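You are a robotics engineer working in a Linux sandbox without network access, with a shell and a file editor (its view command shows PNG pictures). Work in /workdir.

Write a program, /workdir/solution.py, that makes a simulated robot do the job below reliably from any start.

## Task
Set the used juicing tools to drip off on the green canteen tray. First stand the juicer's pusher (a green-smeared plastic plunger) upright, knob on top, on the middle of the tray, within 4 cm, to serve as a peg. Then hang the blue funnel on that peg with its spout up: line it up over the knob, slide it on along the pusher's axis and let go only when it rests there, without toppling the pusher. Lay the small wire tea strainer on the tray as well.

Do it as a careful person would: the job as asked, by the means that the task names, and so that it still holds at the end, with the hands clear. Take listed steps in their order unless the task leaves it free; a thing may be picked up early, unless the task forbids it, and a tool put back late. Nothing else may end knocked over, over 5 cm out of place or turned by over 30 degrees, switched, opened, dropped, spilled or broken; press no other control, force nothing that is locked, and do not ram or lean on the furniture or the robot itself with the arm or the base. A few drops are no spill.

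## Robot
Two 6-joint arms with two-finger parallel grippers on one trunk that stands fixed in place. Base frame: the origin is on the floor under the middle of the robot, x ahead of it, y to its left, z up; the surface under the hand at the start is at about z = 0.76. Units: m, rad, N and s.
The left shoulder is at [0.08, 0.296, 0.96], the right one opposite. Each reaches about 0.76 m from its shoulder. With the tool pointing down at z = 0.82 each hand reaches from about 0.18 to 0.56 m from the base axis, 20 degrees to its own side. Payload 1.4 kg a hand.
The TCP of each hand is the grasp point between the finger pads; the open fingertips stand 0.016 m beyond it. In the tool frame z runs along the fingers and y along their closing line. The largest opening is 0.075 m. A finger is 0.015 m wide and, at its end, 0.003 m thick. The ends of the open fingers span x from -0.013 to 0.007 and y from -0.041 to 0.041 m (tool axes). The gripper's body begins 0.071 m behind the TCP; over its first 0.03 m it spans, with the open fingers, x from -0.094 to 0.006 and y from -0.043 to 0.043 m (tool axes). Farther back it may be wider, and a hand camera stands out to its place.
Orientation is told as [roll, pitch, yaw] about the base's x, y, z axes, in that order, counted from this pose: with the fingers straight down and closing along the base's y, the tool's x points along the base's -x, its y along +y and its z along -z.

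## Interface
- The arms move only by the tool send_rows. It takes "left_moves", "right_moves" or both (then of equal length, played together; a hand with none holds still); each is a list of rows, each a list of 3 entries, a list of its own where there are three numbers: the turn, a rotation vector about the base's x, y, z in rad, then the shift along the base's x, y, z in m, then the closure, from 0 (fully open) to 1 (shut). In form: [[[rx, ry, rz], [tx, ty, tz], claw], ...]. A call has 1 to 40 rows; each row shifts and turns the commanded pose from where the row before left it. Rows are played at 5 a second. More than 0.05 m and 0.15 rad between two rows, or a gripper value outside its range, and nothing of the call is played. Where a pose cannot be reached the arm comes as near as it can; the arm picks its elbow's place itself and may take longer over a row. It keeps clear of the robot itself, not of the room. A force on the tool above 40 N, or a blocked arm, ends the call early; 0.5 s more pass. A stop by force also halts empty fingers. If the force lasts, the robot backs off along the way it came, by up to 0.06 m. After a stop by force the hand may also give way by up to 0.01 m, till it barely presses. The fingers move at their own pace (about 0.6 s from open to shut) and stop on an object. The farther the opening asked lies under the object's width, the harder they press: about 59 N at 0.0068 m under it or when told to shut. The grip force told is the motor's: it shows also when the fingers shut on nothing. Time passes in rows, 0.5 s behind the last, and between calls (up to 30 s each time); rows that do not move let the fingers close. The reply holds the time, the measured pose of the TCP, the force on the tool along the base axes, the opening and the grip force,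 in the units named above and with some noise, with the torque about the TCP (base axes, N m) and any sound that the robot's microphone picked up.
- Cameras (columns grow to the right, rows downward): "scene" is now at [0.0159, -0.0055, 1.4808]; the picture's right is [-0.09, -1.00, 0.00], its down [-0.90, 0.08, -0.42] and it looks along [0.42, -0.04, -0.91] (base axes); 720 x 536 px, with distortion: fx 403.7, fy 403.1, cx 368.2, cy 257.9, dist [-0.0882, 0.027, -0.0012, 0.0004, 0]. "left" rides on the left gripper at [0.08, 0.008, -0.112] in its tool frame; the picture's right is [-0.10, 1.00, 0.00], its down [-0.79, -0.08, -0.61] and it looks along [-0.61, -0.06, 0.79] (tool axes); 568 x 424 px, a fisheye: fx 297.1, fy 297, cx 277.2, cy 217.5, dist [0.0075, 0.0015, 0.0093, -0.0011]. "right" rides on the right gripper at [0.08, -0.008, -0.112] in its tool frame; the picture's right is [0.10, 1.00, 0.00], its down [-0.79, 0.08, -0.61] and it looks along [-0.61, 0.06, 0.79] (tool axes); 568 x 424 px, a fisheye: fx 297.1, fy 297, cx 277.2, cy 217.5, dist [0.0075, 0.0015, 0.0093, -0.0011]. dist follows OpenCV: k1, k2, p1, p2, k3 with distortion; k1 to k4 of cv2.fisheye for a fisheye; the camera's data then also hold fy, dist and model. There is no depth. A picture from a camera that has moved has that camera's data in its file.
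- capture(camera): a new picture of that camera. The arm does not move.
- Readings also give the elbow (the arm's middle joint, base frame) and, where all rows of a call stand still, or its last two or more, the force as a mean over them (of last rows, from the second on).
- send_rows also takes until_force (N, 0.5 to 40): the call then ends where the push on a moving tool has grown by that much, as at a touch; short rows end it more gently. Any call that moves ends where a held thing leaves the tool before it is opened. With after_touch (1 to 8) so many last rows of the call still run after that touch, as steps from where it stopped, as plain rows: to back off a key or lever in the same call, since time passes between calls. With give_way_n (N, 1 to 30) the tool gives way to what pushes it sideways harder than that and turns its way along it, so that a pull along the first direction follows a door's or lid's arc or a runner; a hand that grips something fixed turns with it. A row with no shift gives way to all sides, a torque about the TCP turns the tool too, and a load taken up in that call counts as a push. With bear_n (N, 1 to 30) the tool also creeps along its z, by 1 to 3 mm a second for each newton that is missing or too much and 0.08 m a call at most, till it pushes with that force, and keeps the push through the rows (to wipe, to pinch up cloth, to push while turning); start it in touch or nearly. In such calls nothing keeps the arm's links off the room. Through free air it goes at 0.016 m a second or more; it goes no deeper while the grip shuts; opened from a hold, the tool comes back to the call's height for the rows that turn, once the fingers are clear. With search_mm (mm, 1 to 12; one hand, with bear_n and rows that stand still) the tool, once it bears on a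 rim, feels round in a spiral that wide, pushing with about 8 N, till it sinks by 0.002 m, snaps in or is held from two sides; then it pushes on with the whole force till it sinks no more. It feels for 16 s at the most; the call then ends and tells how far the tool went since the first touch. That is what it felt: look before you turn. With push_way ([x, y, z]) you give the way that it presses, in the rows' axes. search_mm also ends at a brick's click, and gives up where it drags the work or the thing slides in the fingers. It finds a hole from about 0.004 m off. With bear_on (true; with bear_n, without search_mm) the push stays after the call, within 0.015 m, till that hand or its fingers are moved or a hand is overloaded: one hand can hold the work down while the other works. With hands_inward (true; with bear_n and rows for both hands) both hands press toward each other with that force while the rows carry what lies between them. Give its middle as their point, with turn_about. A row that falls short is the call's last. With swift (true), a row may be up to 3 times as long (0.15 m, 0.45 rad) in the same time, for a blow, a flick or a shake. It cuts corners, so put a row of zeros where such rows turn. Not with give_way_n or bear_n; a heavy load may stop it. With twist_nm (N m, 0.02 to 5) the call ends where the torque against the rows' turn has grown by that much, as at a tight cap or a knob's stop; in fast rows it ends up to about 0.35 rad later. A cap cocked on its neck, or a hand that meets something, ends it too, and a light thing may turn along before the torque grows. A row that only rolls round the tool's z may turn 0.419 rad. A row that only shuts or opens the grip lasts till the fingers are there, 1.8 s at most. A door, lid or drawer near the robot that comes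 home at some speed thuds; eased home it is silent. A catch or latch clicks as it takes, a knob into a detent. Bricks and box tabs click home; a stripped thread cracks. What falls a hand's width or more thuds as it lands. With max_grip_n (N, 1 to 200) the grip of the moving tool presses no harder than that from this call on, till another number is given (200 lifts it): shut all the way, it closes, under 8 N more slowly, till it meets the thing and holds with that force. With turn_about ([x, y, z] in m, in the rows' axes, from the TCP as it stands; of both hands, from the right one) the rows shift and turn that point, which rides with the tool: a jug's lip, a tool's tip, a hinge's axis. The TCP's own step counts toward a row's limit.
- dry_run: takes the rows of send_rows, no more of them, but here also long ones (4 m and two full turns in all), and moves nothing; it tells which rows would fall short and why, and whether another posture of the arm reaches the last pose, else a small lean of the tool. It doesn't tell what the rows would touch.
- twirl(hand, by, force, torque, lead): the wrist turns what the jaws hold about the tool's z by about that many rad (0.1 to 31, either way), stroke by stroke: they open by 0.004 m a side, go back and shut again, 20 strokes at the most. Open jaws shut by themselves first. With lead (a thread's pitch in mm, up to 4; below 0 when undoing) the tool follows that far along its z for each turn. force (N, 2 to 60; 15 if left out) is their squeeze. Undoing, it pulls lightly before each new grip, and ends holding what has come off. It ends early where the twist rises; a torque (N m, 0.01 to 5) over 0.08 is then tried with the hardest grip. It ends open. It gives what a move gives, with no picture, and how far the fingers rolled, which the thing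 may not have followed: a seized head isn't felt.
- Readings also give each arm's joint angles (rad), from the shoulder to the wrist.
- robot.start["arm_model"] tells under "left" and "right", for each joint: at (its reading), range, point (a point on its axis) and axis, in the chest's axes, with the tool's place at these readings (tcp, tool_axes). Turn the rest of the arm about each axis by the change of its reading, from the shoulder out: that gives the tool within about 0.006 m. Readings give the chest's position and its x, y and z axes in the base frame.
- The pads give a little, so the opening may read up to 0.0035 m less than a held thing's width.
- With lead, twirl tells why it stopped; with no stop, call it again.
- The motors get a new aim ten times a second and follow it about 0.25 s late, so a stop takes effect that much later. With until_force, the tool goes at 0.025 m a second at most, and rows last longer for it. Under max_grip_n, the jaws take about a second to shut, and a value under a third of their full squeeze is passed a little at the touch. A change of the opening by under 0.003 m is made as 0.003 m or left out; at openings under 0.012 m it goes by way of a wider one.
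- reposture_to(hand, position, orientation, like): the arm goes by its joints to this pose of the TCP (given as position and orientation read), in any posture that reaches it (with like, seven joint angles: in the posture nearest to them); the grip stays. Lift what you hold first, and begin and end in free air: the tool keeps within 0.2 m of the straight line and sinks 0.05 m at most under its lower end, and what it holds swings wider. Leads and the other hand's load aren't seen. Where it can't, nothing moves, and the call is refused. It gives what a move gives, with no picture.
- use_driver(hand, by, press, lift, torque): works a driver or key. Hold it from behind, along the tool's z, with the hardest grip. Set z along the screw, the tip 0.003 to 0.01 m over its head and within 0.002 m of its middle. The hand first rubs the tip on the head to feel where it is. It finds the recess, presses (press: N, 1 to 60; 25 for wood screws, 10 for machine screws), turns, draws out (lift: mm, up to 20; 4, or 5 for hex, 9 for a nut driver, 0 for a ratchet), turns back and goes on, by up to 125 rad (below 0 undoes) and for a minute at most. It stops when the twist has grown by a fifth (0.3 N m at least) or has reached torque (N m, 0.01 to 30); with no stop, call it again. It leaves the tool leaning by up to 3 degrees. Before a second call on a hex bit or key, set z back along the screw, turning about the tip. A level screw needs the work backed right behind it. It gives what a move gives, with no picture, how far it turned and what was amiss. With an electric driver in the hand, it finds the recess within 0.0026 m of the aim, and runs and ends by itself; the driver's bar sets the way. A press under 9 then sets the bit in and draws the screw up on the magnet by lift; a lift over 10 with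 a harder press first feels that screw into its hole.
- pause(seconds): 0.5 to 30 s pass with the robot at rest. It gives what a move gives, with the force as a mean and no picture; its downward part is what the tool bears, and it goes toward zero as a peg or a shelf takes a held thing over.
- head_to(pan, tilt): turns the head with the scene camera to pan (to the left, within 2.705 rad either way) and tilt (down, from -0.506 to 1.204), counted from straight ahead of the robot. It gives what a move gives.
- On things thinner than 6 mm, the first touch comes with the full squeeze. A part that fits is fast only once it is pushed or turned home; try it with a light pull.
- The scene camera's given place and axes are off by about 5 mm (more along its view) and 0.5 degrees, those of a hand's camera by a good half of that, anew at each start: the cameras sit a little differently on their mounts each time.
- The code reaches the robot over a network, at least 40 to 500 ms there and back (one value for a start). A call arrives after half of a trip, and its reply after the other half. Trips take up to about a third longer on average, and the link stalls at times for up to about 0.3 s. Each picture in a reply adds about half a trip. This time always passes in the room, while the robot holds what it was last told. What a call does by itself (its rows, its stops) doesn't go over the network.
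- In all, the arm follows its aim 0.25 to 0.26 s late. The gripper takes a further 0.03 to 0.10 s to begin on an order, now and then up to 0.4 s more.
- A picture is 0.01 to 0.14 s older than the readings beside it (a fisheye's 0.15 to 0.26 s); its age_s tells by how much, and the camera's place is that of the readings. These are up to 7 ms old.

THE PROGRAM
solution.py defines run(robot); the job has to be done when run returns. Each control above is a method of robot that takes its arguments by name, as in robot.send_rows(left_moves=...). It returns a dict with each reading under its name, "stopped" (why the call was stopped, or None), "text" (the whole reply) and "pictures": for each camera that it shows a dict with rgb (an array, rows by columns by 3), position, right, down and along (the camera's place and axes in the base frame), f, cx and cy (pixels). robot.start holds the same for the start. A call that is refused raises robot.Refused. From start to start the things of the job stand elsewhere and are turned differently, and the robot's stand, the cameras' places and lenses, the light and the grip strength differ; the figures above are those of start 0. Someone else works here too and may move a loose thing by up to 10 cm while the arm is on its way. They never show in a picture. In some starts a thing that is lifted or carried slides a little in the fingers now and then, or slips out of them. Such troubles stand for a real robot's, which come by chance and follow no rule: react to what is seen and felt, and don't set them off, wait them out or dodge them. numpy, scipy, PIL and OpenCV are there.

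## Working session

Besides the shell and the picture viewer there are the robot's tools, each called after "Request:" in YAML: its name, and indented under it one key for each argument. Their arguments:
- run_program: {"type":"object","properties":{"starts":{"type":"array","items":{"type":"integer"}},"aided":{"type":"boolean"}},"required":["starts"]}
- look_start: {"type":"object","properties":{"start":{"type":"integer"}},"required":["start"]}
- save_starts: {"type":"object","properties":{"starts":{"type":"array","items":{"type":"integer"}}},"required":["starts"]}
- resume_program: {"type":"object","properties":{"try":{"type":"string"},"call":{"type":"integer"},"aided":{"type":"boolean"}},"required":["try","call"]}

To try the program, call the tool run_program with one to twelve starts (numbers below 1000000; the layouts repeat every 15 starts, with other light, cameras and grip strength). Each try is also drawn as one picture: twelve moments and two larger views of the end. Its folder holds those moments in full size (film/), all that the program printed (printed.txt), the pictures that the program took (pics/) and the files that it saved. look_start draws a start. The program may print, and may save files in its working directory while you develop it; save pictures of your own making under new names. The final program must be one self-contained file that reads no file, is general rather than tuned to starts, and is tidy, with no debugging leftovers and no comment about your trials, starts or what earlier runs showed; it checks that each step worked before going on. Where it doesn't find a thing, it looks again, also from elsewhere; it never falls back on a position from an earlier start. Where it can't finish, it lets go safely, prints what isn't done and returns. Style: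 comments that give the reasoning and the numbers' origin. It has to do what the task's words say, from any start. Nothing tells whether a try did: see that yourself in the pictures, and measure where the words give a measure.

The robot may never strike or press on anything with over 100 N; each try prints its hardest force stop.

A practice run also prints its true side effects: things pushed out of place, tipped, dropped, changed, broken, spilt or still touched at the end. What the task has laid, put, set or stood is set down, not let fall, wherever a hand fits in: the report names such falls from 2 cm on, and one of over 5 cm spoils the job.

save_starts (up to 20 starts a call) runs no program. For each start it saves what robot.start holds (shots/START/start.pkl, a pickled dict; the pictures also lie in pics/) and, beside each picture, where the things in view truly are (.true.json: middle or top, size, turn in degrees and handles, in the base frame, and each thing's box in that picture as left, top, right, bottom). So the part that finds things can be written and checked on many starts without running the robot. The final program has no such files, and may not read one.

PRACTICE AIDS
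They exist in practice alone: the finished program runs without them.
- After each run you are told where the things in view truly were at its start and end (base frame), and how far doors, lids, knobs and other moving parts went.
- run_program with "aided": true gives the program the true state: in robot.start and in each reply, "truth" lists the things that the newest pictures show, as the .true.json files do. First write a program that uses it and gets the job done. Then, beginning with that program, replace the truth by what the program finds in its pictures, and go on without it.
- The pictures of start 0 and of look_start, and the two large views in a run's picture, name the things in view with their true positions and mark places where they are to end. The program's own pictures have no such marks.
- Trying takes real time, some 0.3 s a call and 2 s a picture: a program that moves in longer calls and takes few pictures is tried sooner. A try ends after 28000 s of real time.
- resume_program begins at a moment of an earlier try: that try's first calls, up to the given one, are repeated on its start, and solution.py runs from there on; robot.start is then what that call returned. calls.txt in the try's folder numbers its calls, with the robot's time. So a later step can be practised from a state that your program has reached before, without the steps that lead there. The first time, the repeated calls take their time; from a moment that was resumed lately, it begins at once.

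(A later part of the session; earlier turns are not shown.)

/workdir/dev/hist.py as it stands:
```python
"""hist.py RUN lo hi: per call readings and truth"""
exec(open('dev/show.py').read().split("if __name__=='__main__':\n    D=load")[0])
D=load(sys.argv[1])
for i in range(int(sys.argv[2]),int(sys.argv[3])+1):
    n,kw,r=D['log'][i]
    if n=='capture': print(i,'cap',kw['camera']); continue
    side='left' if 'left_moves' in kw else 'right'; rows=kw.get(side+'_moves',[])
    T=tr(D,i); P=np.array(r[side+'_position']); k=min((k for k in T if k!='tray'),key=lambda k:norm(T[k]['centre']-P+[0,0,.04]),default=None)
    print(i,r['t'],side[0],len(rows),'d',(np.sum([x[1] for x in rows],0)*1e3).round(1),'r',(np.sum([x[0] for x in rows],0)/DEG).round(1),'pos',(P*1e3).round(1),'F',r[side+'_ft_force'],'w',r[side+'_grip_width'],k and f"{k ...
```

```bash
cd /workdir && python3 dev/show.py 024_start91 ev 0 130 | cut -c1-200; python3 dev/hist.py 024_start91 1 45
```

```text
0 plan left strainer 0.01 site [0.066 0.    0.023] lean 10 z [ 0.02 -0.17 -0.98] x [ 0.12 -0.98  0.17] 108
1 in hand 0.73 width 0.017 slid [-1. -0.  0.] [-1.  2.  1.]
1 place 0.026 [-0.075  0.105  0.004  0.     0.     0.524]
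1 route [[0.251, 0.279, 0.852], [0.362, 0.05, 0.856], [0.412, 0.05, 0.856]] 0.005 0.03
2 again the left arm was stopped: stopped in row 6 (left hand): the held thing left the tool; the commanded pose is now the measured one
6 route [[0.25, 0.35, 1.07]] 0.025 0.03
11 FIT0 survey f[-3, 1, 6] p[-8, 3, 0] s[-11, -7, 5] sup t0.99 f0.87 p0.28 s0.53 | t0.98 f0.96 p0.72 s0.85 | t0.88 f0.7 p0.96 s0.34
11 evidence funnel [ 0.439 -0.098  0.851] 0 1.59
11 evidence pusher [ 0.437 -0.098  0.764] 0 0.78
11 evidence strainer [0.253 0.267 0.759] 4 1.33
11 evidence strainer [0.383 0.415 0.768] 5 0.72
11 evidence strainer [ 0.238 -0.163  0.76 ] 10 0.91
11 evidence strainer [ 0.257 -0.002  0.758] 10 0.49
11 evidence strainer [0.651 0.072 0.747] 4 0.42
11 evidence strainer [0.776 0.429 0.759] 5 0.4
11 plan left strainer 0.03 site [0.052 0.    0.031] lean 10 z [ 0.1  -0.33 -0.94] x [ 0.03 -0.94  0.33] 108
11 route [[0.239, 0.339, 0.867]] 0.025 0.03
14 FIT1 watch strainer f[-3, 1, 6] p[-8, 3, 0] s[-48, 43, 5] sup t0.2 s0.35
14 match 0.21 shift 0.008
17 route [[0.25, 0.35, 1.07]] 0.03 0.03
22 FIT2 survey f[-4, 1, 6] p[-9, 3, 0] s[-13, -1, 4] sup t0.99 f0.9 p0.22 s0.58 | t0.99 f0.85 p0.75 s0.84 | t0.9 f0.67 p0.83 s0.55
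22 evidence funnel [ 0.439 -0.098  0.851] 0 1.5
22 evidence pusher [ 0.436 -0.098  0.764] 0 0.89
22 evidence strainer [0.294 0.226 0.761] 1 1.19
22 evidence strainer [ 0.235 -0.173  0.767] 12 0.91
22 evidence strainer [0.383 0.41  0.765] 10 0.74
22 evidence strainer [ 0.236 -0.021  0.763] 8 0.99
22 evidence strainer [0.23  0.05  0.776] 11 0.94
22 evidence strainer [0.782 0.411 0.761] 5 0.22
22 plan left strainer 0.021 site [0.066 0.    0.023] lean 10 z [-0.01 -0.17 -0.98] x [ 0.13 -0.98  0.17] 108
22 route [[0.255, 0.354, 1.062], [0.287, 0.302, 0.98], [0.287, 0.302, 0.86]] 0.005 0.03
25 FIT3 watch strainer f[-4, 1, 6] p[-9, 3, 0] s[-2, 1, 10] sup s0.87
25 match 0.6 shift 0.012
27 FIT4 watch strainer f[-4, 1, 6] p[-9, 3, 0] s[0, 1, 8] sup s0.77
27 match 0.58 shift 0.003
29 FIT5 watch strainer f[-4, 1, 6] p[-9, 3, 0] s[3, -1, 8] sup s0.82
29 match 0.61 shift 0.003
33 FIT6 watch strainer f[-4, 1, 6] p[-9, 3, 0] s[3, -2, 7] sup s0.72
33 match 0.64 shift 0.002
41 route [[0.239, 0.297, 0.953], [0.22, 0.33, 1.02], [0.22, 0.33, 1.02]] 0.024 0.03
46 FIT7 survey f[-3, 3, 6] p[-8, 5, 0] s[-10, 3, 3] sup t0.99 f0.9 p0.18 s0.63 | t0.83 f0.68 p0.83 s0.87 | t0.91 f0.64 p0.89 s0.42
46 evidence funnel [ 0.439 -0.095  0.851] 0 1.49
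46 evidence pusher [ 0.437 -0.095  0.764] 0 1.06
46 evidence strainer [0.297 0.23  0.761] 1 1.2
46 plan left strainer 0.023 site [0.066 0.    0.023] lean 0 z [ 0.01  0.01 -1.  ] x [ 0.14 -0.99 -0.01] 108
46 route [[0.216, 0.33, 1.021], [0.236, 0.295, 0.929], [0.286, 0.295, 0.859]] 0.011 0.03
49 FIT8 watch strainer f[-3, 3, 6] p[-8, 5, 0] s[-4, -2, 9] sup s0.83
49 match 0.58 shift 0.01
51 FIT9 watch strainer f[-3, 3, 6] p[-8, 5, 0] s[-2, -3, 9] sup s0.72
51 match 0.55 shift 0.003
53 FIT10 watch strainer f[-3, 3, 6] p[-8, 5, 0] s[0, -4, 9] sup s0.68
53 match 0.59 shift 0.002
58 FIT11 watch strainer f[-3, 3, 6] p[-8, 5, 0] s[0, -5, 9] sup s0.68
58 match 0.62 shift 0.001
63 width 0.017
66 in hand 0.67 width 0.017 slid [0. 7. 1.] [-1. -1.  5.]
66 place 0.03 [-0.075  0.105  0.004  0.     0.     0.524]
66 route [[0.3, 0.235, 0.863], [0.411, 0.051, 0.862], [0.411, 0.051, 0.862]] 0.004 0.03
68 in hand 0.66 width 0.017 slid [-0.  0.  0.] [-0. -0.  0.]
70 in hand 0.6 width 0.017 slid [ 2. -2. -1.] [-0.  0. -2.]
72 in hand 0.68 width 0.017 slid [ 2. -2. -0.] [ 0.  0. -2.]
74 in hand 0.68 width 0.017 slid [ 1. -3. -1.] [-0.  0. -3.]
74 again the strainer has slid in the fingers
74 place 0.019 [-0.075  0.105  0.004  0.     0.     0.524]
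74 route [[0.357, 0.144, 0.871], [0.361, 0.101, 0.856], [0.411, 0.051, 0.856]] 0.03 0.03
76 in hand 0.61 width 0.017 slid [-0.  3.  0.] [ 0. -0.  3.]
78 in hand 0.7 width 0.017 slid [ 0. -3. -1.] [-0.  1. -2.]
80 in hand 0.69 width 0.017 slid [-0. -0. -0.] [ 0.  0. -0.]
82 in hand 0.74 width 0.017 slid [-6.  2.  2.] [-1. -0. -1.]
84 in hand 0.87 width 0.017 slid [-2. -1.  0.] [-1. -1.  0.]
86 in hand 0.85 width 0.017 slid [-1. -1. -0.] [-0. -0. -0.]
89 FIT12 follow strainer t[-9, 4, 0] f[-3, 3, 6] p[-8, 5, 0] s[-11, 6, 6] sup t1.0 f0.22 p0.47 s0.99 | t0.99 f0.89 p0.25 s0.68 | t0.97 f0.47 p0.89 s0.61
89 in hand 0.86 width 0.017 slid [ 0. -0. -0.] [ 0.  0. -0.]
94 FIT13 follow strainer t[-8, 5, 0] f[-3, 3, 6] p[-8, 5, 0] s[-9, 4, 2] sup t1.0 f0.35 p0.65 s1.0 | t1.0 f0.89 p0.28 s0.88 | t0.97 f0.49 p0.91 s0.75
94 in hand 0.87 width 0.017 slid [ 0. -0. -0.] [-0. -0.  0.]
99 FIT14 follow strainer t[-9, 5, 0] f[-3, 3, 6] p[-8, 5, 0] s[-9, 3, 3] sup t1.0 f0.12 p0.17 s0.99 | t1.0 f0.9 p0.25 s0.88 | t0.99 f0.51 p0.93 s0.6
99 in hand 0.86 width 0.017 slid [-0. -0.  0.] [ 0. -0. -0.]
118 lowered 1.0 after 13 p[0.445, -0.099, 0.837]0 f[0.434, -0.102, 0.913]4
122 FIT15 follow strainer t[-9, 5, 0] f[-3, 4, 6] p[-8, 5, 0] s[-7, 3, 3] sup t0.99 f0.2 p0.55 s0.98 | t0.99 f0.91 p0.18 s0.68 | t0.99 f0.51 p0.93 s0.46
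122 in hand 0.83 width 0.017 slid [-0. -0.  0.] [ 0.  0. -0.]
122 rests True [ 6.1 -1.9  1.2 -1.2 -1.1  0.2]
125 route [[0.25, 0.35, 1.07]] 0.02 0.03
130 FIT16 survey f[-4, 1, 6] p[-9, 2, 0] s[-8, 1, 2] sup t0.99 f0.9 p0.15 s0.86 | t0.97 f0.8 p0.76 s0.97 | t0.88 f0.74 p0.83 s0.68
130 evidence funnel [ 0.439 -0.098  0.851] 0 1.58
130 evidence pusher [ 0.438 -0.098  0.764] 0 0.7
130 evidence strainer [0.361 0.016 0.764] 0 1.8
1 cap left
2 187.0 l 6 d [-39.9 -69.5   6.3] r [-0.2 -0.2 -5.6] pos [259.2 264.8 859.2] F [-3.6, 0.1, 0.0] w 0.0 s[0.26, 0.317, 0.785] 2 stopped in row 6 (left hand): the held thing left the tool; the commanded pose is now the measured one
3 188.2 l 3 d [0. 0. 0.] r [0. 0. 0.] pos [259.2 264.8 859.1] F [0.6, 1.3, -0.5] w 0.0 s[0.261, 0.318, 0.784] 3 
4 189.8 l 3 d [0. 0. 0.] r [0. 0. 0.] pos [259.3 265.3 859.1] F [-0.2, 0.2, 0.6] w 0.0455 s[0.261, 0.318, 0.784] 3 
5 192.0 l 8 d [-0.2  6.5 50. ] r [0. 0. 0.] pos [257.3 270.  905.1] F [0.5, -1.4, -2.0] w 0.0455 s[0.261, 0.318, 0.784] 3 
6 193.2 r 0 d 0.0 r 0.0 pos [ 241.1 -241.1 1070.6] F [0.2, 0.4, 0.1] w 0.075 f[0.434, -0.102, 0.913] 4 
7 198.3 l 23 d [ -4.9  78.4 161.3] r [  19.   -29.3 -113. ] pos [ 253.9  349.1 1068.7] F [-0.2, -2.4, -3.9] w 0.0455 s[0.261, 0.318, 0.784] 3 
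8 199.7 l 3 d [0. 0. 0.] r [0. 0. 0.] pos [ 254.   349.  1068.7] F [-0.2, -0.1, -2.0] w 0.075 s[0.261, 0.318, 0.784] 3 
9 cap scene
10 cap left
11 cap right
12 216.6 l 24 d [ -25.   -12.  -219.7] r [-30.5  37.1 110.8] pos [231.4 340.1 852. ] F [0.5, 1.5, 0.8] w 0.075 s[0.301, 0.273, 0.784] 3 
13 218.0 l 3 d [0. 0. 0.] r [0. 0. 0.] pos [231.3 339.7 851.7] F [0.9, 0.4, 1.1] w 0.0451 s[0.301, 0.273, 0.784] 3 
14 cap left
15 220.1 l 3 d [0. 0. 0.] r [0. 0. 0.] pos [231.2 339.8 851.6] F [0.0, 0.5, 1.5] w 0.0451 s[0.301, 0.273, 0.784] 3 
16 222.3 l 8 d [-4.9 12.7 49.9] r [0. 0. 0.] pos [226.  348.9 897.9] F [0.6, -0.6, -2.0] w 0.0451 s[0.301, 0.273, 0.784] 3 
17 223.4 r 0 d 0.0 r 0.0 pos [ 241.1 -241.1 1070.6] F [-0.2, 0.0, 1.0] w 0.075 f[0.434, -0.102, 0.913] 4 
18 228.8 l 24 d [ 38.8   6.1 157.2] r [  31.   -35.6 -111.3] pos [ 265.3  358.9 1053.3] F [-0.5, 0.2, -3.2] w 0.0451 s[0.301, 0.273, 0.784] 3 
19 230.2 l 3 d [0. 0. 0.] r [0. 0. 0.] pos [ 265.5  358.3 1054. ] F [0.1, 1.1, -0.4] w 0.075 s[0.301, 0.273, 0.784] 3 
20 cap scene
21 cap left
22 cap right
23 250.7 l 30 d [  14.3  -54.  -209. ] r [-19.4  31.  119.8] pos [280.  303.5 850.6] F [0.2, -0.3, 1.5] w 0.075 s[0.301, 0.273, 0.784] 3 
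24 252.1 l 3 d [0. 0. 0.] r [0. 0. 0.] pos [279.3 303.1 849.3] F [-0.4, -0.5, 1.8] w 0.0451 s[0.301, 0.273, 0.784] 3 
25 cap left
26 254.4 l 5 d [ 19.2   0.2 -22.8] r [-0.9  3.8 -0.5] pos [295.4 302.8 825.7] F [-3.5, -0.2, 0.9] w 0.0451 s[0.301, 0.273, 0.784] 3 
27 cap left
28 256.6 l 5 d [ -0.9  -5.4 -26.2] r [ 2.5 -5.9  0.6] pos [297.  297.7 798.7] F [2.3, 1.3, -1.4] w 0.0451 s[0.301, 0.273, 0.784] 3 
29 cap left
30 258.8 l 5 d [ -0.4  -4.4 -16.6] r [ 1.3 -4.8  0.7] pos [296.7 293.  783.5] F [2.4, 1.2, -1.5] w 0.0451 s[0.301, 0.273, 0.784] 3 
31 260.1 l 3 d [ 1.3 -0.1 -1.5] r [-0.2 -0.1  0. ] pos [300.1 293.7 783.1] F [0.0, 0.9, 1.3] w 0.0451 s[0.301, 0.273, 0.784] 3 
32 261.2 l 3 d [-1.9 -0.7 -1.1] r [-0.4  0.9 -0.1] pos [297.5 293.2 782.1] F [-1.3, 0.3, 1.3] w 0.0451 s[0.301, 0.273, 0.784] 3 
33 cap left
34 263.2 l 4 d [ 1.4  0.2 -5.9] r [-3.9  0.3 -0.7] pos [293.9 291.3 776.2] F [-3.6, -1.7, 2.9] w 0.0451 s[0.301, 0.273, 0.784] 3 
35 264.4 l 3 d [ 5.4  0.6 -0.7] r [ 0.1 -1.1  0. ] pos [294.2 290.8 776. ] F [-3.6, -0.5, 6.1] w 0.0453 s[0.301, 0.273, 0.784] 3 
36 265.6 l 3 d [ 5.   1.  -0.4] r [ 0.3 -1.3  0.1] pos [294.6 291.  775.9] F [-4.6, -0.5, 8.4] w 0.0453 s[0.301, 0.273, 0.784] 3 
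37 266.8 l 3 d [ 4.6  0.8 -0.3] r [ 0.4 -1.3  0.3] pos [294.8 291.  775.9] F [-5.0, 3.4, 10.2] w 0.0453 s[0.301, 0.273, 0.784] 3 
38 268.2 l 4 d [-16.3  -3.5   2.4] r [0. 0. 0.] pos [293.2 290.6 777.1] F [1.1, 3.4, 5.2] w 0.0451 s[0.301, 0.273, 0.784] 3 
39 269.5 l 3 d [0. 0. 0.] r [0. 0. 0.] pos [293.2 290.6 777.1] F [0.7, 3.0, 5.6] w 0.0451 s[0.301, 0.273, 0.784] 3 
40 271.7 l 8 d [-4.9  7.4 49.9] r [0. 0. 0.] pos [289.1 297.  822.3] F [0.8, -0.4, -2.2] w 0.0451 s[0.301, 0.273, 0.784] 3 
41 272.9 r 0 d 0.0 r 0.0 pos [ 241.1 -241.  1070.6] F [0.5, 0.7, 0.6] w 0.075 f[0.434, -0.102, 0.913] 4 
42 279.6 l 28 d [-66.6  32.2 184.4] r [  17.7   -7.8 -101.7] pos [ 225.7  330.  1007.6] F [-0.4, 1.8, -2.3] w 0.0451 s[0.301, 0.273, 0.784] 3 
43 281.0 l 3 d [0. 0. 0.] r [0. 0. 0.] pos [ 225.7  330.1 1007.7] F [-0.5, 0.4, -2.5] w 0.075 s[0.301, 0.273, 0.784] 3 
44 cap scene
45 cap left
```

View /workdir/runs/024_start91/film.png

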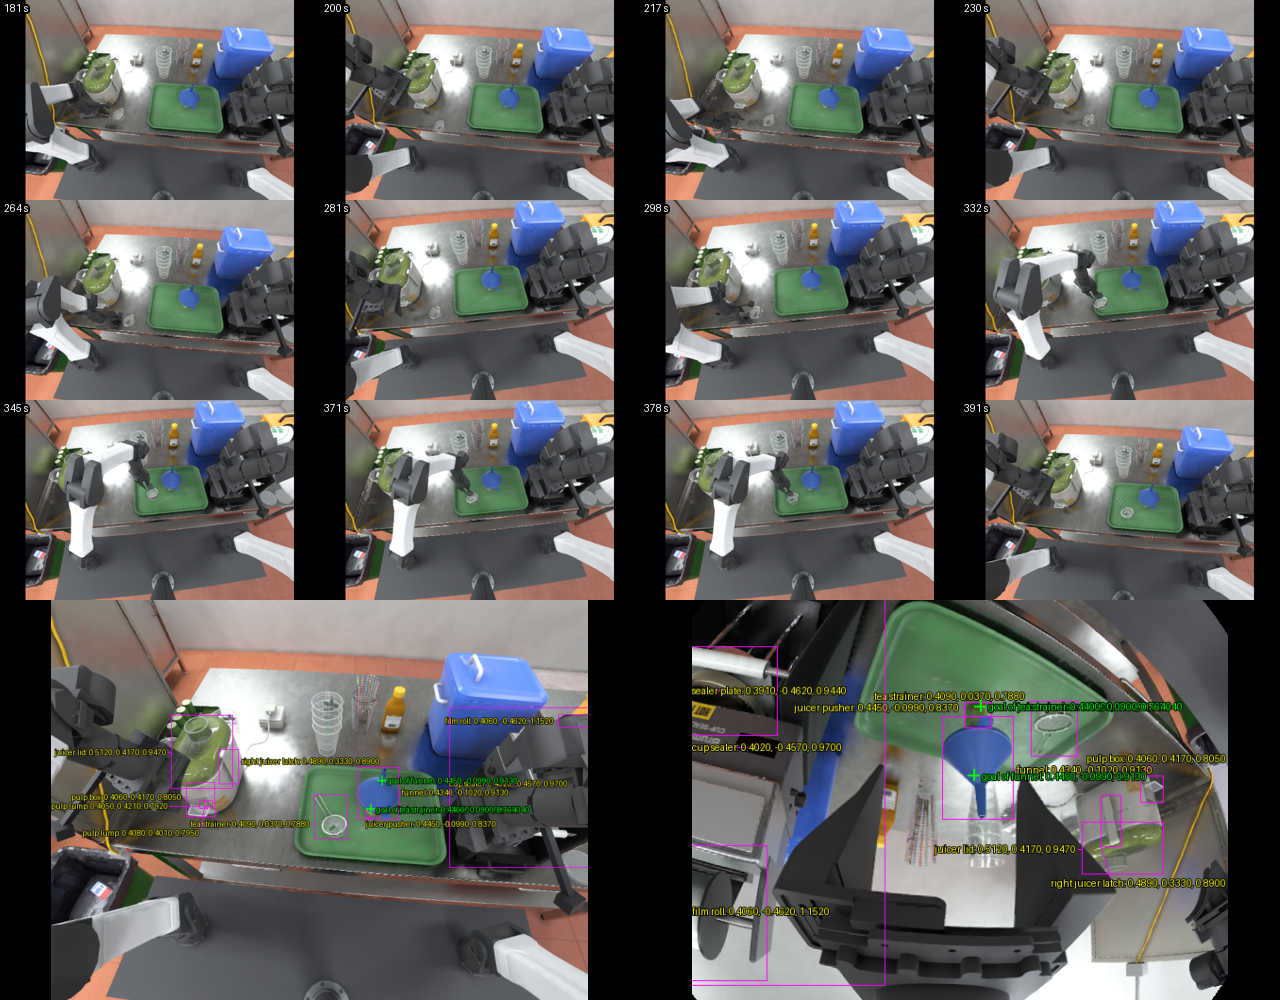

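```bash
cd /workdir; wc -l src/*.py; cat src/f_scene.py
```

```text
  117 src/a_geometry.py
  306 src/b_things.py
  302 src/c_seeing.py
  148 src/d_planning.py
  158 src/e_hand.py
  184 src/f_scene.py
  341 src/g_job.py
 1556 total
# ---------------------------------------------------------------------------------------------
# What is known about the counter

class Scene:
    """The things and the obstacles, in the frame that the head camera sets."""

    def __init__(self, robot, hands):
        self.robot, self.hands = robot, hands
        self.head_error = np.eye(4)
        self.things = {}    # by kind
        self.fallen = set()     # kinds that have slipped out and have not been set down since
        self.boxes = []

    def resting(self, thing):
        """The slack of a thing at rest: level, unless a fall may have left it askew."""
        askew = thing.toppled or type(thing) in self.fallen
        return slack(0.01, 0.008 * askew, 6 * askew, 0 if thing.round else 5)

    def other(self, hand):
        return self.hands[hand is self.hands[0]]

    def view(self, owner=None):
        """A new picture from a hand's camera or else the head's, with the robot masked out."""
        if owner:
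            view = owner.view()
        else:
            view = View(self.robot.capture(camera="scene")["pictures"]["scene"])
            view.pose = view.stated @ self.head_error
        return self.prepare(view, owner)

    def prepare(self, view, owner):
        for hand in self.hands:
            if hand is owner:
                hand.mask_gripper(view)
            else:
                view.mask_balls(hand.body() * [1, 1, 1, 1.15])
        view.things = self.things
        return view

    def all_but(self, thing, base=None):
        """The things that are in the way when one is moved to a base.  A peg is not; a rim is."""
        return [other for other in self.things.values()
                if other is not thing and (other is not base or type(base) is Tray)]

    def room(self, hand, thing, base=None):
        """What the hand has to keep clear of with that thing, the other arm included."""
        other = self.other(hand).body()
        boxes = np.stack([other[:, :3] - other[:, 3:], other[:, :3] + other[:, 3:]], 1)
        return Room([*self.boxes, *boxes], self.all_but(thing, base))

    def survey(self, kinds):
        """Look for these kinds of things with all three cameras; returns those not found."""
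        self.head_error = np.eye(4)     # carried on from fit to fit, the errors would drift
        for hand in self.hands:
            hand.error = np.eye(4)
        head, *lookouts = views = [self.view(owner) for owner in (None, *self.hands)]
        trays = [tray for tray in (find_tray(head), self.things.get(Tray)) if tray]
        if trays and not self.boxes:
            self.boxes = find_fences(head, trays[0])
        if not self.boxes:
            return kinds
        tray = self.things[Tray] = max(trays, key=head.match)
        # The tray's rim, which all cameras see, tells where each of them truly is.  Their slack
        # is as given: some degrees on the arms, 5 mm and half a degree on the head.
        free = {view: slack(0.01, 0.01, 3, 3) for view in lookouts}
        align([(view, tray) for view in lookouts], free, (45, 45, 20, 8, 8, 4))
        free |= {head: slack(0.005, 0.008, 0.5, 0.5), tray: slack(0.02, 0, 0, 5)}
        align([(view, tray) for view in views], free, (5, 3))
        missing = [kind for kind in kinds if not self.find(kind, views)]
        free = {thing: self.resting(thing) for thing in self.things.values()} | free
        align(list(product(views, self.things.values())), free, (12, 6, 4, 3, 2))
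        self.head_error = inv(head.stated) @ head.pose
        for hand, view in zip(self.hands, lookouts):
            with suppress(Setback):
                hand.adopt(view)
        record('survey', views, self.things.values(), self.hands)
        return missing

    def find(self, kind, views):
        """Confirm the thing where it was last, or else search the counter for it."""
        def weigh(thing):
            pairs = [(view, thing) for view in views]
            align(pairs, {thing: self.resting(thing)}, (10, 5, 3, 2))
            if kind is Strainer:        # the rim fits whichever way the faint handle points
                thing.pose = max(thing.pose @ np.array(spun(np.eye(4), 3)),
                                 key=lambda pose: sum(view.match(kind(pose)) for view in views))
                align(pairs, {thing: self.resting(thing)}, (5, 3, 2))
            dbg('evidence', kind.name, thing.position.round(3), round(tilt_of(thing.pose) / DEG), round(thing.evidence(views), 2))
            return thing.evidence(views)

        def best_guess(point, rests):
            guesses = [(view, kind(shifted(rest, [*point[:2], COUNTER_Z])))
                       for view in views for rest in rests]
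            matches = [slide_onto_edges(view, guess, 12) for view, guess in guesses]
            return guesses[np.argmax(matches)][1]

        thing, funnel = self.things.get(kind), self.things.get(Funnel)
        if kind is Pusher and funnel and funnel.hangs:      # which hides most of it
            thing = Pusher(frame([*funnel.position[:2], COUNTER_Z + Tray.floor]))
            weigh(thing)
        elif thing is None or weigh(thing) < 0.75:          # chance has only one try here
            self.things.pop(kind, None)
            guesses = [best_guess(point, rests) for rests in kind.rests() for point in candidates(
                views, kind, COUNTER_Z + placed(rests[0], kind.middle)[2], self.boxes)]
            evidence = [weigh(guess) for guess in guesses]
            if max(evidence, default=0) < 1:
                return False
            thing = guesses[np.argmax(evidence)]
        self.things[kind] = thing
        return True

    def watch(self, hand, thing):
        """Measure the hand against the thing that it is about to take, if that is still there."""
        view, expected = self.view(hand), thing.position
        free = {view: slack(0.005, 0.005, 1.5, 1.5), thing: self.resting(thing)}
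        # The arm's error may have changed by 0.03 m on the way, some 70 pixels from here.  Wire
        # is taken from farther off, and is too faint to be told from chance edges over that span.
        align_best(thing, thing.lookalikes(), [(view, thing), (view, self.things[Tray])], free,
                   (36 if thing.wires else 72, 12, 6, 4, 3, 2))
        record('watch ' + thing.name, [view], self.things.values(), self.hands)
        dbg('match', round(view.match(thing), 2), 'shift', round(norm(thing.position - expected), 3))
        if view.match(thing) < thing.sure_match:
            del self.things[type(thing)]
            raise Setback(f"the {thing.name} is not where it was")
        if norm(thing.position - expected) > 0.03:      # the plan's room no longer holds
            raise Setback(f"the {thing.name} lies differently")
        hand.adopt(view)

    def find_in_hand(self, hand, view):
        """Fit the load in the picture of the hand's camera.  It may have slid in the fingers,
        and a pinch lets it swing about the closing line most easily."""
        load = hand.load
        if not hand.holds:
            raise Setback(f"the {load.name} has slipped out of the fingers")
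        swung = [hand.pose @ frame(axes=turn([0, swing * DEG, 0])) @ inv(hand.grip)
                 for swing in sorted(range(-48, 49, 8), key=abs)]
        for slides in ([0], [0.012, 0.024, 0.036]):     # the long search only if need be
            align_best(load, [shifted(pose, -slide * UP) for slide in slides for pose in swung],
                       [(view, load)], {load: pinched(load, hand.pose)}, (24, 12, 6, 4, 3, 2))
            dbg('in hand', round(view.match(load), 2), 'width', hand.opening, 'slid', (step_between(inv(hand.grip), inv(hand.pose) @ load.pose)[3:] / DEG).round(0), (1000 * (placed(inv(hand.pose) @ load.pose, hand.grip[:3, 3]))).round(0))
            if view.match(load) > 0.75 * load.sure_match:   # from so near, small faults show
                return hand.adopt(view)
        load.pose = hand.pose @ inv(hand.grip)
        raise Setback(f"the {load.name} does not sit in the fingers as it should")

    def check_tray(self, head):
        """The hands' cameras find their own places by the tray, so only the head's can tell if
        that has been moved.  What stands on it has then gone along."""
        tray = self.things[Tray]
        found = tray.at(tray.pose)
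        align([(head, found)], {found: slack(0.05, 0, 0, 10)}, (60, 30, 15, 8, 4, 3))
        if found.off(tray.pose) > 0.01 and head.match(found) > head.match(tray):
            motion = found.pose @ inv(tray.pose)
            for thing in [t for t in self.things.values() if tray.margin([t.position]) > 0]:
                thing.pose = motion @ thing.pose
            raise Setback("the tray has been moved")

    def follow(self, hand, base):
        """Measure the load in the hand, and both against the tray and what it is to rest on."""
        load, tray, other = hand.load, self.things[Tray], self.other(hand)
        own, head, witness = views = [self.view(owner) for owner in (hand, None, other)]
        self.find_in_hand(hand, own)
        self.check_tray(head)
        free = {own: slack(0.008, 0.008, 1.5, 1.5), witness: slack(0.004, 0.004, 1, 1)}
        if load.wires or load.toppled:
            # From afar wire is too faint and what lies under the hand is hidden, so the hand's
            # camera has to find its own place.  The arm's error may have changed by 0.025 m on
            # the way, which is much from so near.
            marks = [(own, self.things[kind]) for kind in (Tray, Funnel) if kind in self.things]
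            align_best(own, around(own.pose, 0.015), [*marks, (witness, tray)], free,
                       (45, 30, 18, 8, 4))
            load.pose = own.pose @ inv(hand.mount) @ inv(hand.grip)
        else:   # the base joins in later: a wide search would go astray on the half hidden peg
            align([(view, thing) for view in views for thing in (tray, load)],
                  free | {load: carried(load)}, (30, 18, 8))
        things = {load: carried(load), tray: slack(0.005, 0, 0, 1), base: slack(0.002, 0, 0, 1)}
        align([(view, thing) for view in views for thing in things], free | things, (5, 3, 2))
        hand.adopt(own)
        other.adopt(witness)
        record('follow ' + load.name, views, self.things.values(), self.hands)
        if max(view.match(base) for view in views) < 0.3:       # more than chance edges give
            raise Setback(f"the {base.name} is not where it was")
```

```bash
cd /workdir; cat src/g_job.py
```

```text
# ---------------------------------------------------------------------------------------------
# The job

def lookout(x, y, z, heading, lean):
    return frame([x, y, z], tool_axes(heading * DEG, lean * DEG))


# Where to look from: the head's pan and tilt, the left hand, the right hand.  The hands are well
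# above the juicer and to the sides of the head's view.  What glare, a finger or the picture's
# edge hides from one set shows from the next.
LOOKOUTS = [((0.1, 1.0), lookout(0.25, 0.35, 1.07, -25, 20), lookout(0.24, -0.24, 1.07, 25, 28)),
            ((-0.1, 1.1), lookout(0.22, 0.33, 1.02, -5, 5), lookout(0.25, -0.25, 1.06, 0, 15)),
            ((0.4, 1.1), lookout(0.24, 0.22, 1.06, 10, 15), lookout(0.27, -0.12, 1.07, 40, 17))]
TRIES = 8       # for each step; a fall takes up to four of them
TIGHT = 0.008   # with less room than this for the hand, way is made first if that can be done

# A move: the hand takes the thing with this grip (of this width) to one of the places on the base.
Plan = namedtuple("Plan", "room thing base places hand grip width", defaults=[None] * 6)


def approach(thing, grips, share):
    """The tool's poses on the way in to grips, with a share of the way still to go.  At first all
    of the hand is above the thing, so it does no harm if that has been moved."""
    poses = thing.pose @ grips
    rise = thing.cloud()[:, 2].max() + 0.055 - poses[..., 2, 3]
    return backed_off(poses, share * rise, share * 0.055)


class Job:
    def __init__(self, robot):
        self.robot = robot
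        self.hands = [Hand(robot, side) for side in ("left", "right")]
        self.scene = Scene(robot, self.hands)
        self.things = self.scene.things
        self.tried = []         # the tool's poses at the grips that it has gone for
        self.steps = {self.stand_pusher: "stand the pusher on the middle of the tray",
                      self.hang_funnel: "hang the funnel on the pusher",
                      self.lay_strainer: "lay the strainer on the tray"}

    # -- Moving and looking

    def rise(self):
        """The hands start in free air and hide the counter: straight up first, then aside."""
        for hand, goal in zip(self.hands, LOOKOUTS[0][1:]):
            ups = [lookout(*hand.pose[:2, 3], 1.05, 0, lean) for lean in range(10, 70, 5)]
            leeway = hand.balls(ups, FULL_OPENING)[1]
            hand.go([ups[np.argmax(np.minimum(leeway, 0.01))], goal])
            hand.calibrate()

    def travel(self, hand, goal):
        """Take the hand to the goal, a margin clear of everything or as clear as at either end."""
        load, room = hand.load, self.scene.room(hand, hand.load)
        points = placed(inv(hand.grip), load.skin[::3]) if load else np.zeros((0, 3))

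        def gaps(poses):
            balls, leeway = hand.balls(poses, hand.opening, np.c_[points, np.zeros(len(points))])
            centres, radii = balls[..., :3], balls[..., 3]
            return np.c_[np.minimum(room.gaps(centres), room.heights(centres)) - radii,
                         leeway + 0.025]

        def passable(a, b):
            return (gaps(line_between(a, b, 0.012)) >= needed).all()

        for margin in (0.03, 0.015):
            needed = np.minimum(gaps([hand.pose, goal]).min(0) - 0.003, margin)
            if route := find_route(hand.pose, goal, passable, carrying=bool(load)):
                dbg('route', [p[:3, 3].round(3).tolist() for p in route], needed.min().round(3), margin)
                return self.carry(hand, route) if load else hand.go(route)
        raise Setback(f"the {hand.side} hand has no free way")

    def carry(self, hand, route):
        """A load that slides down in the fingers could catch on the tray's rim and drag the tray
        along.  So within its own length of the rim it is looked at after every 0.05 m."""
        load, grip = hand.load, hand.grip
        way = np.concatenate([line_between(*leg, 0.025) for leg in zip([hand.pose, *route], route)])
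        length = norm(load.skin - grip[:3, 3], axis=1).max()
        near = cKDTree(self.things[Tray].cloud()).query(way[:, :3, 3])[0] < length + 0.02
        for stage in np.split(way, [i for i in range(2, len(way), 2) if near[i:i + 2].any()]):
            hand.go(stage)
            self.scene.find_in_hand(hand, self.scene.view(hand))
            if load.off(hand.pose @ inv(grip)) > 0.015:     # half the route's margin
                raise Setback(f"the {load.name} has slid in the fingers")

    def look_around(self, first):
        """Survey the counter from one set of lookouts after another till everything is found."""
        missing = [Funnel, Pusher, Strainer]
        for (pan, tilt), *goals in LOOKOUTS[first:] + LOOKOUTS[:first]:
            self.robot.head_to(pan=pan, tilt=tilt)
            for hand, goal in zip(self.hands, goals):
                # While the obstacles are unknown, only the head moves.
                if self.scene.boxes and norm(hand.pose[:3, 3] - goal[:3, 3]) > 0.03:
                    with suppress(Setback):     # then it looks from where it has got to
                        self.travel(hand, goal)
                        hand.set_opening(FULL_OPENING)
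            missing = self.scene.survey(missing)
            if not missing:
                return
        print("Not found:", ", ".join(kind.name for kind in missing))

    # -- Planning.  Places are poses in the frame of a base: the tray, or the pusher as a peg.

    def vacant(self, thing, base, places, margin):
        """Those of the places where the thing is clear of all but a peg that it is to hang on."""
        room = Room(self.scene.boxes, self.scene.all_but(thing, base))
        return [place for place in places
                if room.gaps(placed(base.pose @ place, thing.skin[::3])).min() > margin]

    def best_place(self, plan):
        """The place that leaves the hand most room: that room, and the place.  Among equals it is
        the one that takes the least turning."""
        _, thing, base, places, hand, grip, width = plan
        room, poses = self.scene.room(hand, thing, base), base.pose @ places @ grip
        clear = np.min([hand.clearance(frame(up * UP) @ poses, width, room)
                        for up in (0, thing.at(base.pose @ places[0]).lift)], axis=0)
        turning = Rotation.from_matrix(poses[:, :3, :3] @ (thing.pose @ grip)[:3, :3].T)
        best = np.argmax(np.minimum(clear, 0.03) + 0.05 * np.minimum(clear, 0.06)
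                         - 0.001 * turning.magnitude())
        return clear[best], places[best]

    def plan(self, thing, base, places):
        """The hand and the grip that leave most room, in taking the thing and in putting it down.

        Room beyond 0.03 m counts little.  Then a steep grip is preferred, one near the thing's
        middle and with that on the camera's side, one not tried there before, and the left hand,
        which leaves the head's view free.
        """
        places = [place @ spin for place in self.vacant(thing, base, places, 0.005)
                  for spin in thing.spins]
        options = [(-1, Plan(0))]
        ways = thing.grips(places[0]) if places else []
        for hand, (grips, width, flaw) in product(self.hands, ways):
            room, poses = self.scene.room(hand, thing), thing.pose @ grips
            take = np.min([hand.clearance(approach(thing, grips, share), width, room)
                           for share in (0, 1)], axis=0)
            plan = Plan(0, thing, base, places, hand, grips[take.argmax()], width)
            put = self.best_place(plan)[0] if take.max() > 0 else 0     # the same for the family
            middle, least = placed(inv(grips[0]), thing.middle), np.minimum(take, put)
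            worth = (np.minimum(least, 0.03) + 0.05 * (np.minimum(take, 0.06) + min(put, 0.06))
                     - 0.008 * poses[:, 2, 2] - 0.1 * norm(middle) + 0.008 * (middle[0] > 0)
                     - sum(0.01 * (norm(poses - pose, axis=(1, 2)) < 0.2) for pose in self.tried)
                     + 0.004 * (hand.side == "left") - flaw)
            options += [(worth[i], plan._replace(room=least[i], grip=grips[i]))
                        for i in np.flatnonzero(least > 0)]
        return max(options, key=lambda option: option[0])[1]

    def spare_places(self, thing):
        """A sample of places where the thing can be left, resting as it does now: on the tray,
        or on the counter to its left unless it could roll away there."""
        spots = grid(np.arange(-2, 3) * 0.04, np.arange(-3, 4 if thing.toppled else 10) * 0.04)
        places = [shifted(rest, [x, y, Tray.floor * (y < Tray.half[1])])
                  for x, y in spots for rest in thing.rests()[int(thing.toppled)]]
        places = self.vacant(thing, self.things[Tray], places, 0.02)
        return np.random.default_rng(len(self.tried)).permutation(places)[:30]

    def plan_ahead(self, thing, base, places, movable):
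        """The plan for this move or, if that is tight, for one that makes way for it: a toppled
        thing is laid down the right way round, or a neighbour is set aside."""
        def room_with(other, pose):
            other.pose, real = pose, other.pose
            room, other.pose = self.plan(thing, base, places).room, real
            return room

        tray, plan = self.things[Tray], self.plan(thing, base, places)
        for other in movable:
            if plan.room < TIGHT and (
                    thing.toppled if other is thing else
                    other is not base and room_with(other, shifted(other.pose, -UP)) > TIGHT):
                spare = self.spare_places(other)
                rooms = np.array([room_with(other, tray.pose @ place) for place in spare])
                better = spare[rooms > max(TIGHT, 0.7 * rooms.max(initial=0))]
                dbg('detour', other.name, rooms.round(3))
                detour = self.plan_ahead(other, tray, better,
                                         [each for each in movable if each is not other])
                plan = max(plan, detour, key=lambda each: each.room)
        return plan

    # -- Handling

    def pick(self, plan):
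        """Close in on the thing, with a new look before each part of the way, and grip it."""
        _, thing, _, _, hand, grip, width = plan
        self.tried.append(thing.pose @ grip)
        self.travel(hand, approach(thing, grip, 1))
        hand.set_opening(opening_for(width))
        for share in (0.6, 0.25, 0, 0):
            self.scene.watch(hand, thing)
            hand.settle(approach(thing, grip, share), 0.005 if share else 0.0015)
        if norm((hand.pose - thing.pose @ grip)[:3, 3]) > 0.006:    # more than friction leaves
            raise Setback(f"the {hand.side} hand does not get to the {thing.name}")
        hand.set_opening(0)
        dbg('width', hand.opening)
        if abs(hand.opening - width) > 0.006:
            raise Setback(f"the fingers have missed the {thing.name}")
        hand.load, hand.grip, hand.width = thing, inv(thing.pose) @ hand.pose, width

    def descend(self, hand, base, place, rise):
        """Bring the load straight down on its place, lining it up anew each time the height has
        about halved, till touch and sight agree that it rests there."""
        load, grip, heights = hand.load, hand.grip, np.geomspace(rise, 0.018, 2 + (rise > 0.05))
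        for height in heights:
            self.scene.follow(hand, base)
            if norm(step_between(grip, hand.grip)[3:]) > 10 * DEG:      # too much to turn blindly
                raise Setback(f"the {load.name} has swung in the fingers")
            hand.settle(shifted(base.pose @ place, height * UP) @ hand.grip,
                        0.003 if height > heights[-1] else 0.0015)
        touched = hand.lower(load.position[2] - (base.pose @ place)[2, 3], 0.006)
        self.scene.follow(hand, base)
        goal = base.pose @ place
        miss = step_between(goal, load.pose)
        dbg('rests', touched, (miss * [1e3, 1e3, 1e3, 57, 57, 57]).round(1))
        # The pusher rights itself from twice this tilt, and the cone centres the funnel.
        if not touched or norm(miss[:3]) > 0.015 or norm(miss[3:5]) > 8 * DEG:
            raise Setback(f"the {load.name} does not come to rest in its place")
        load.pose = shifted(goal, miss[:3] * [1, 1, 0])

    def put(self, plan):
        """Carry the load over the best of the places and let it down there."""
        _, load, base, _, hand, _, _ = plan
        for last_try in (False, False, False, True):
            clear, place = self.best_place(plan._replace(grip=hand.grip))
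            dbg('place', round(clear, 3), step_between(np.eye(4), place).round(3))
            if clear < -0.01:
                raise Setback(f"the {load.name} has turned too far in the fingers")
            rise = load.at(base.pose @ place).lift
            above = shifted(base.pose @ place, rise * UP)
            try:
                self.travel(hand, above @ hand.grip)
                return self.descend(hand, base, place, rise)
            except Setback:     # straight up first: any other way might drag peg or tray along
                dbg('again', __import__('sys').exc_info()[1])
                up = max(load.at(above).bottom - load.bottom, 0)
                hand.settle(shifted(hand.pose, up * UP), 0.005)
                if last_try or not hand.holds:
                    raise

    def put_back(self, plan, taken):
        """Set the load down where it was taken, or failing that on whatever is below it.  If it
        has slipped out, it has to be sought anew."""
        _, load, _, _, hand, grip, width = plan
        with suppress(Setback):
            hand.set_opening(0)         # for a fresh reading of what is between the fingers
            if hand.holds:
                tool, room = taken.pose @ hand.grip, self.scene.room(hand, load)
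                if hand.clearance([tool], width, room)[0] < 0:
                    tool = taken.pose @ grip    # no room to undo a swing: it goes down as it hangs
                up = taken.lift + taken.bottom - load.at(tool @ inv(hand.grip)).bottom
                self.travel(hand, shifted(tool, up * UP))
        with suppress(Setback):
            if hand.holds:
                hand.lower(load.bottom - COUNTER_Z, doubt=load.bottom - COUNTER_Z)
        if not hand.holds:
            del self.things[type(load)]
            self.scene.fallen.add(type(load))

    def move(self, thing, base, places):
        """Move the thing to one of the places on the base, or else make way for that.  The hand
        ends empty, come what may."""
        plan = self.plan_ahead(thing, base, places, [
            other for other in self.things.values() if type(other) is not Tray])
        if plan.room <= 0:
            raise Setback(f"neither hand can move the {thing.name}")
        thing, hand = plan.thing, plan.hand
        dbg('plan', hand.side, thing.name, round(plan.room, 3), 'site', plan.grip[:3, 3].round(3), 'lean', round(np.arccos(-plan.grip[2, 2]) / DEG), 'z', (thing.pose @ plan.grip)[:3, 2].round(2), 'x', (thing.pose @ plan.grip)[:3, 0].round(2), len(plan.places))
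        try:
            self.pick(plan)
            taken, error = thing.at(thing.pose), hand.error
            hand.settle(shifted(hand.pose, thing.lift * UP), 0.005)
            self.scene.find_in_hand(hand, self.scene.view(hand))
            self.put(plan)
            hand.load = None
            self.scene.fallen.discard(type(thing))
        finally:
            if hand.load:
                hand.error = error      # as it was measured there
                self.put_back(plan, taken)
            hand.load = None
            hand.set_opening(opening_for(plan.width))
            hand.withdraw()

    # -- The steps

    def stand_pusher(self):
        self.move(self.things[Pusher], self.things[Tray], [frame(Tray.floor * UP)])

    def hang_funnel(self):
        self.move(self.things[Funnel], self.things[Pusher], [frame(Funnel.seat * UP)])

    def lay_strainer(self):
        """Anywhere on the tray's flat floor, but not under the funnel: that reaches 0.076 m from
        the middle with its tab, and the peg may stand 0.02 m off."""
        strainer, tray = self.things[Strainer], self.things[Tray]
        spots = grid(np.arange(-6, 7) * 0.015, np.arange(-10, 11) * 0.015, [Tray.floor])
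        places = np.array([shifted(pose, spot) for pose in spun(np.eye(4), 15) for spot in spots])
        points = np.array([placed(place, strainer.skin)[:, :2] for place in places])
        fits = ((np.abs(points) < Tray.half_floor - 0.008).all((1, 2))
                & (norm(points, axis=2).min(1) > 0.095))
        self.move(strainer, tray, places[fits])

    def open_steps(self):
        """The steps not seen to be done, in order, each with whether it can be done now."""
        tray, pusher, funnel, strainer = map(self.things.get, (Tray, Pusher, Funnel, Strainer))
        hangs = bool(pusher and funnel and funnel.hangs)
        # 0.04 m are allowed; 0.01 m of that is kept for what hanging the funnel may add.
        stands = (pusher and pusher.round
                  and norm((pusher.position - tray.position)[:2]) < (0.04 if hangs else 0.03))
        lies = strainer and tray.margin(strainer.cloud()) > -0.015
        steps = [(self.stand_pusher, Pusher, stands, pusher),
                 (self.hang_funnel, Funnel, hangs, funnel and stands),
                 (self.lay_strainer, Strainer, lies, strainer)]
        # What has only fallen into its place is taken up again and set down properly.
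        return {step: bool(possible) for step, kind, there, possible in steps
                if not there or kind in self.scene.fallen}

    def do(self):
        tries, first = dict.fromkeys(self.steps, 0), 0
        self.rise()
        while True:
            self.look_around(first)
            step = next((step for step, possible in self.open_steps().items()
                         if possible and tries[step] < TRIES), None)
            if step is None:
                return
            tries[step] += 1
            try:
                step()
                first = 0
            except Setback as setback:
                print(f"Could not {self.steps[step]} yet: {setback}")
                # The same lookouts might repeat a wrong finding, so repeated setbacks change them.
                first = (tries[step] - 1) % len(LOOKOUTS)


def run(robot):
    job = Job(robot)
    try:
        job.do()
    except (Setback, robot.Refused) as trouble:
        print("Giving up:", trouble)
    finally:
        left = [job.steps[step] for step in job.open_steps()]
        print("Not done: " + "; ".join(left) if left else "Done: all three tools are on the tray.")
```

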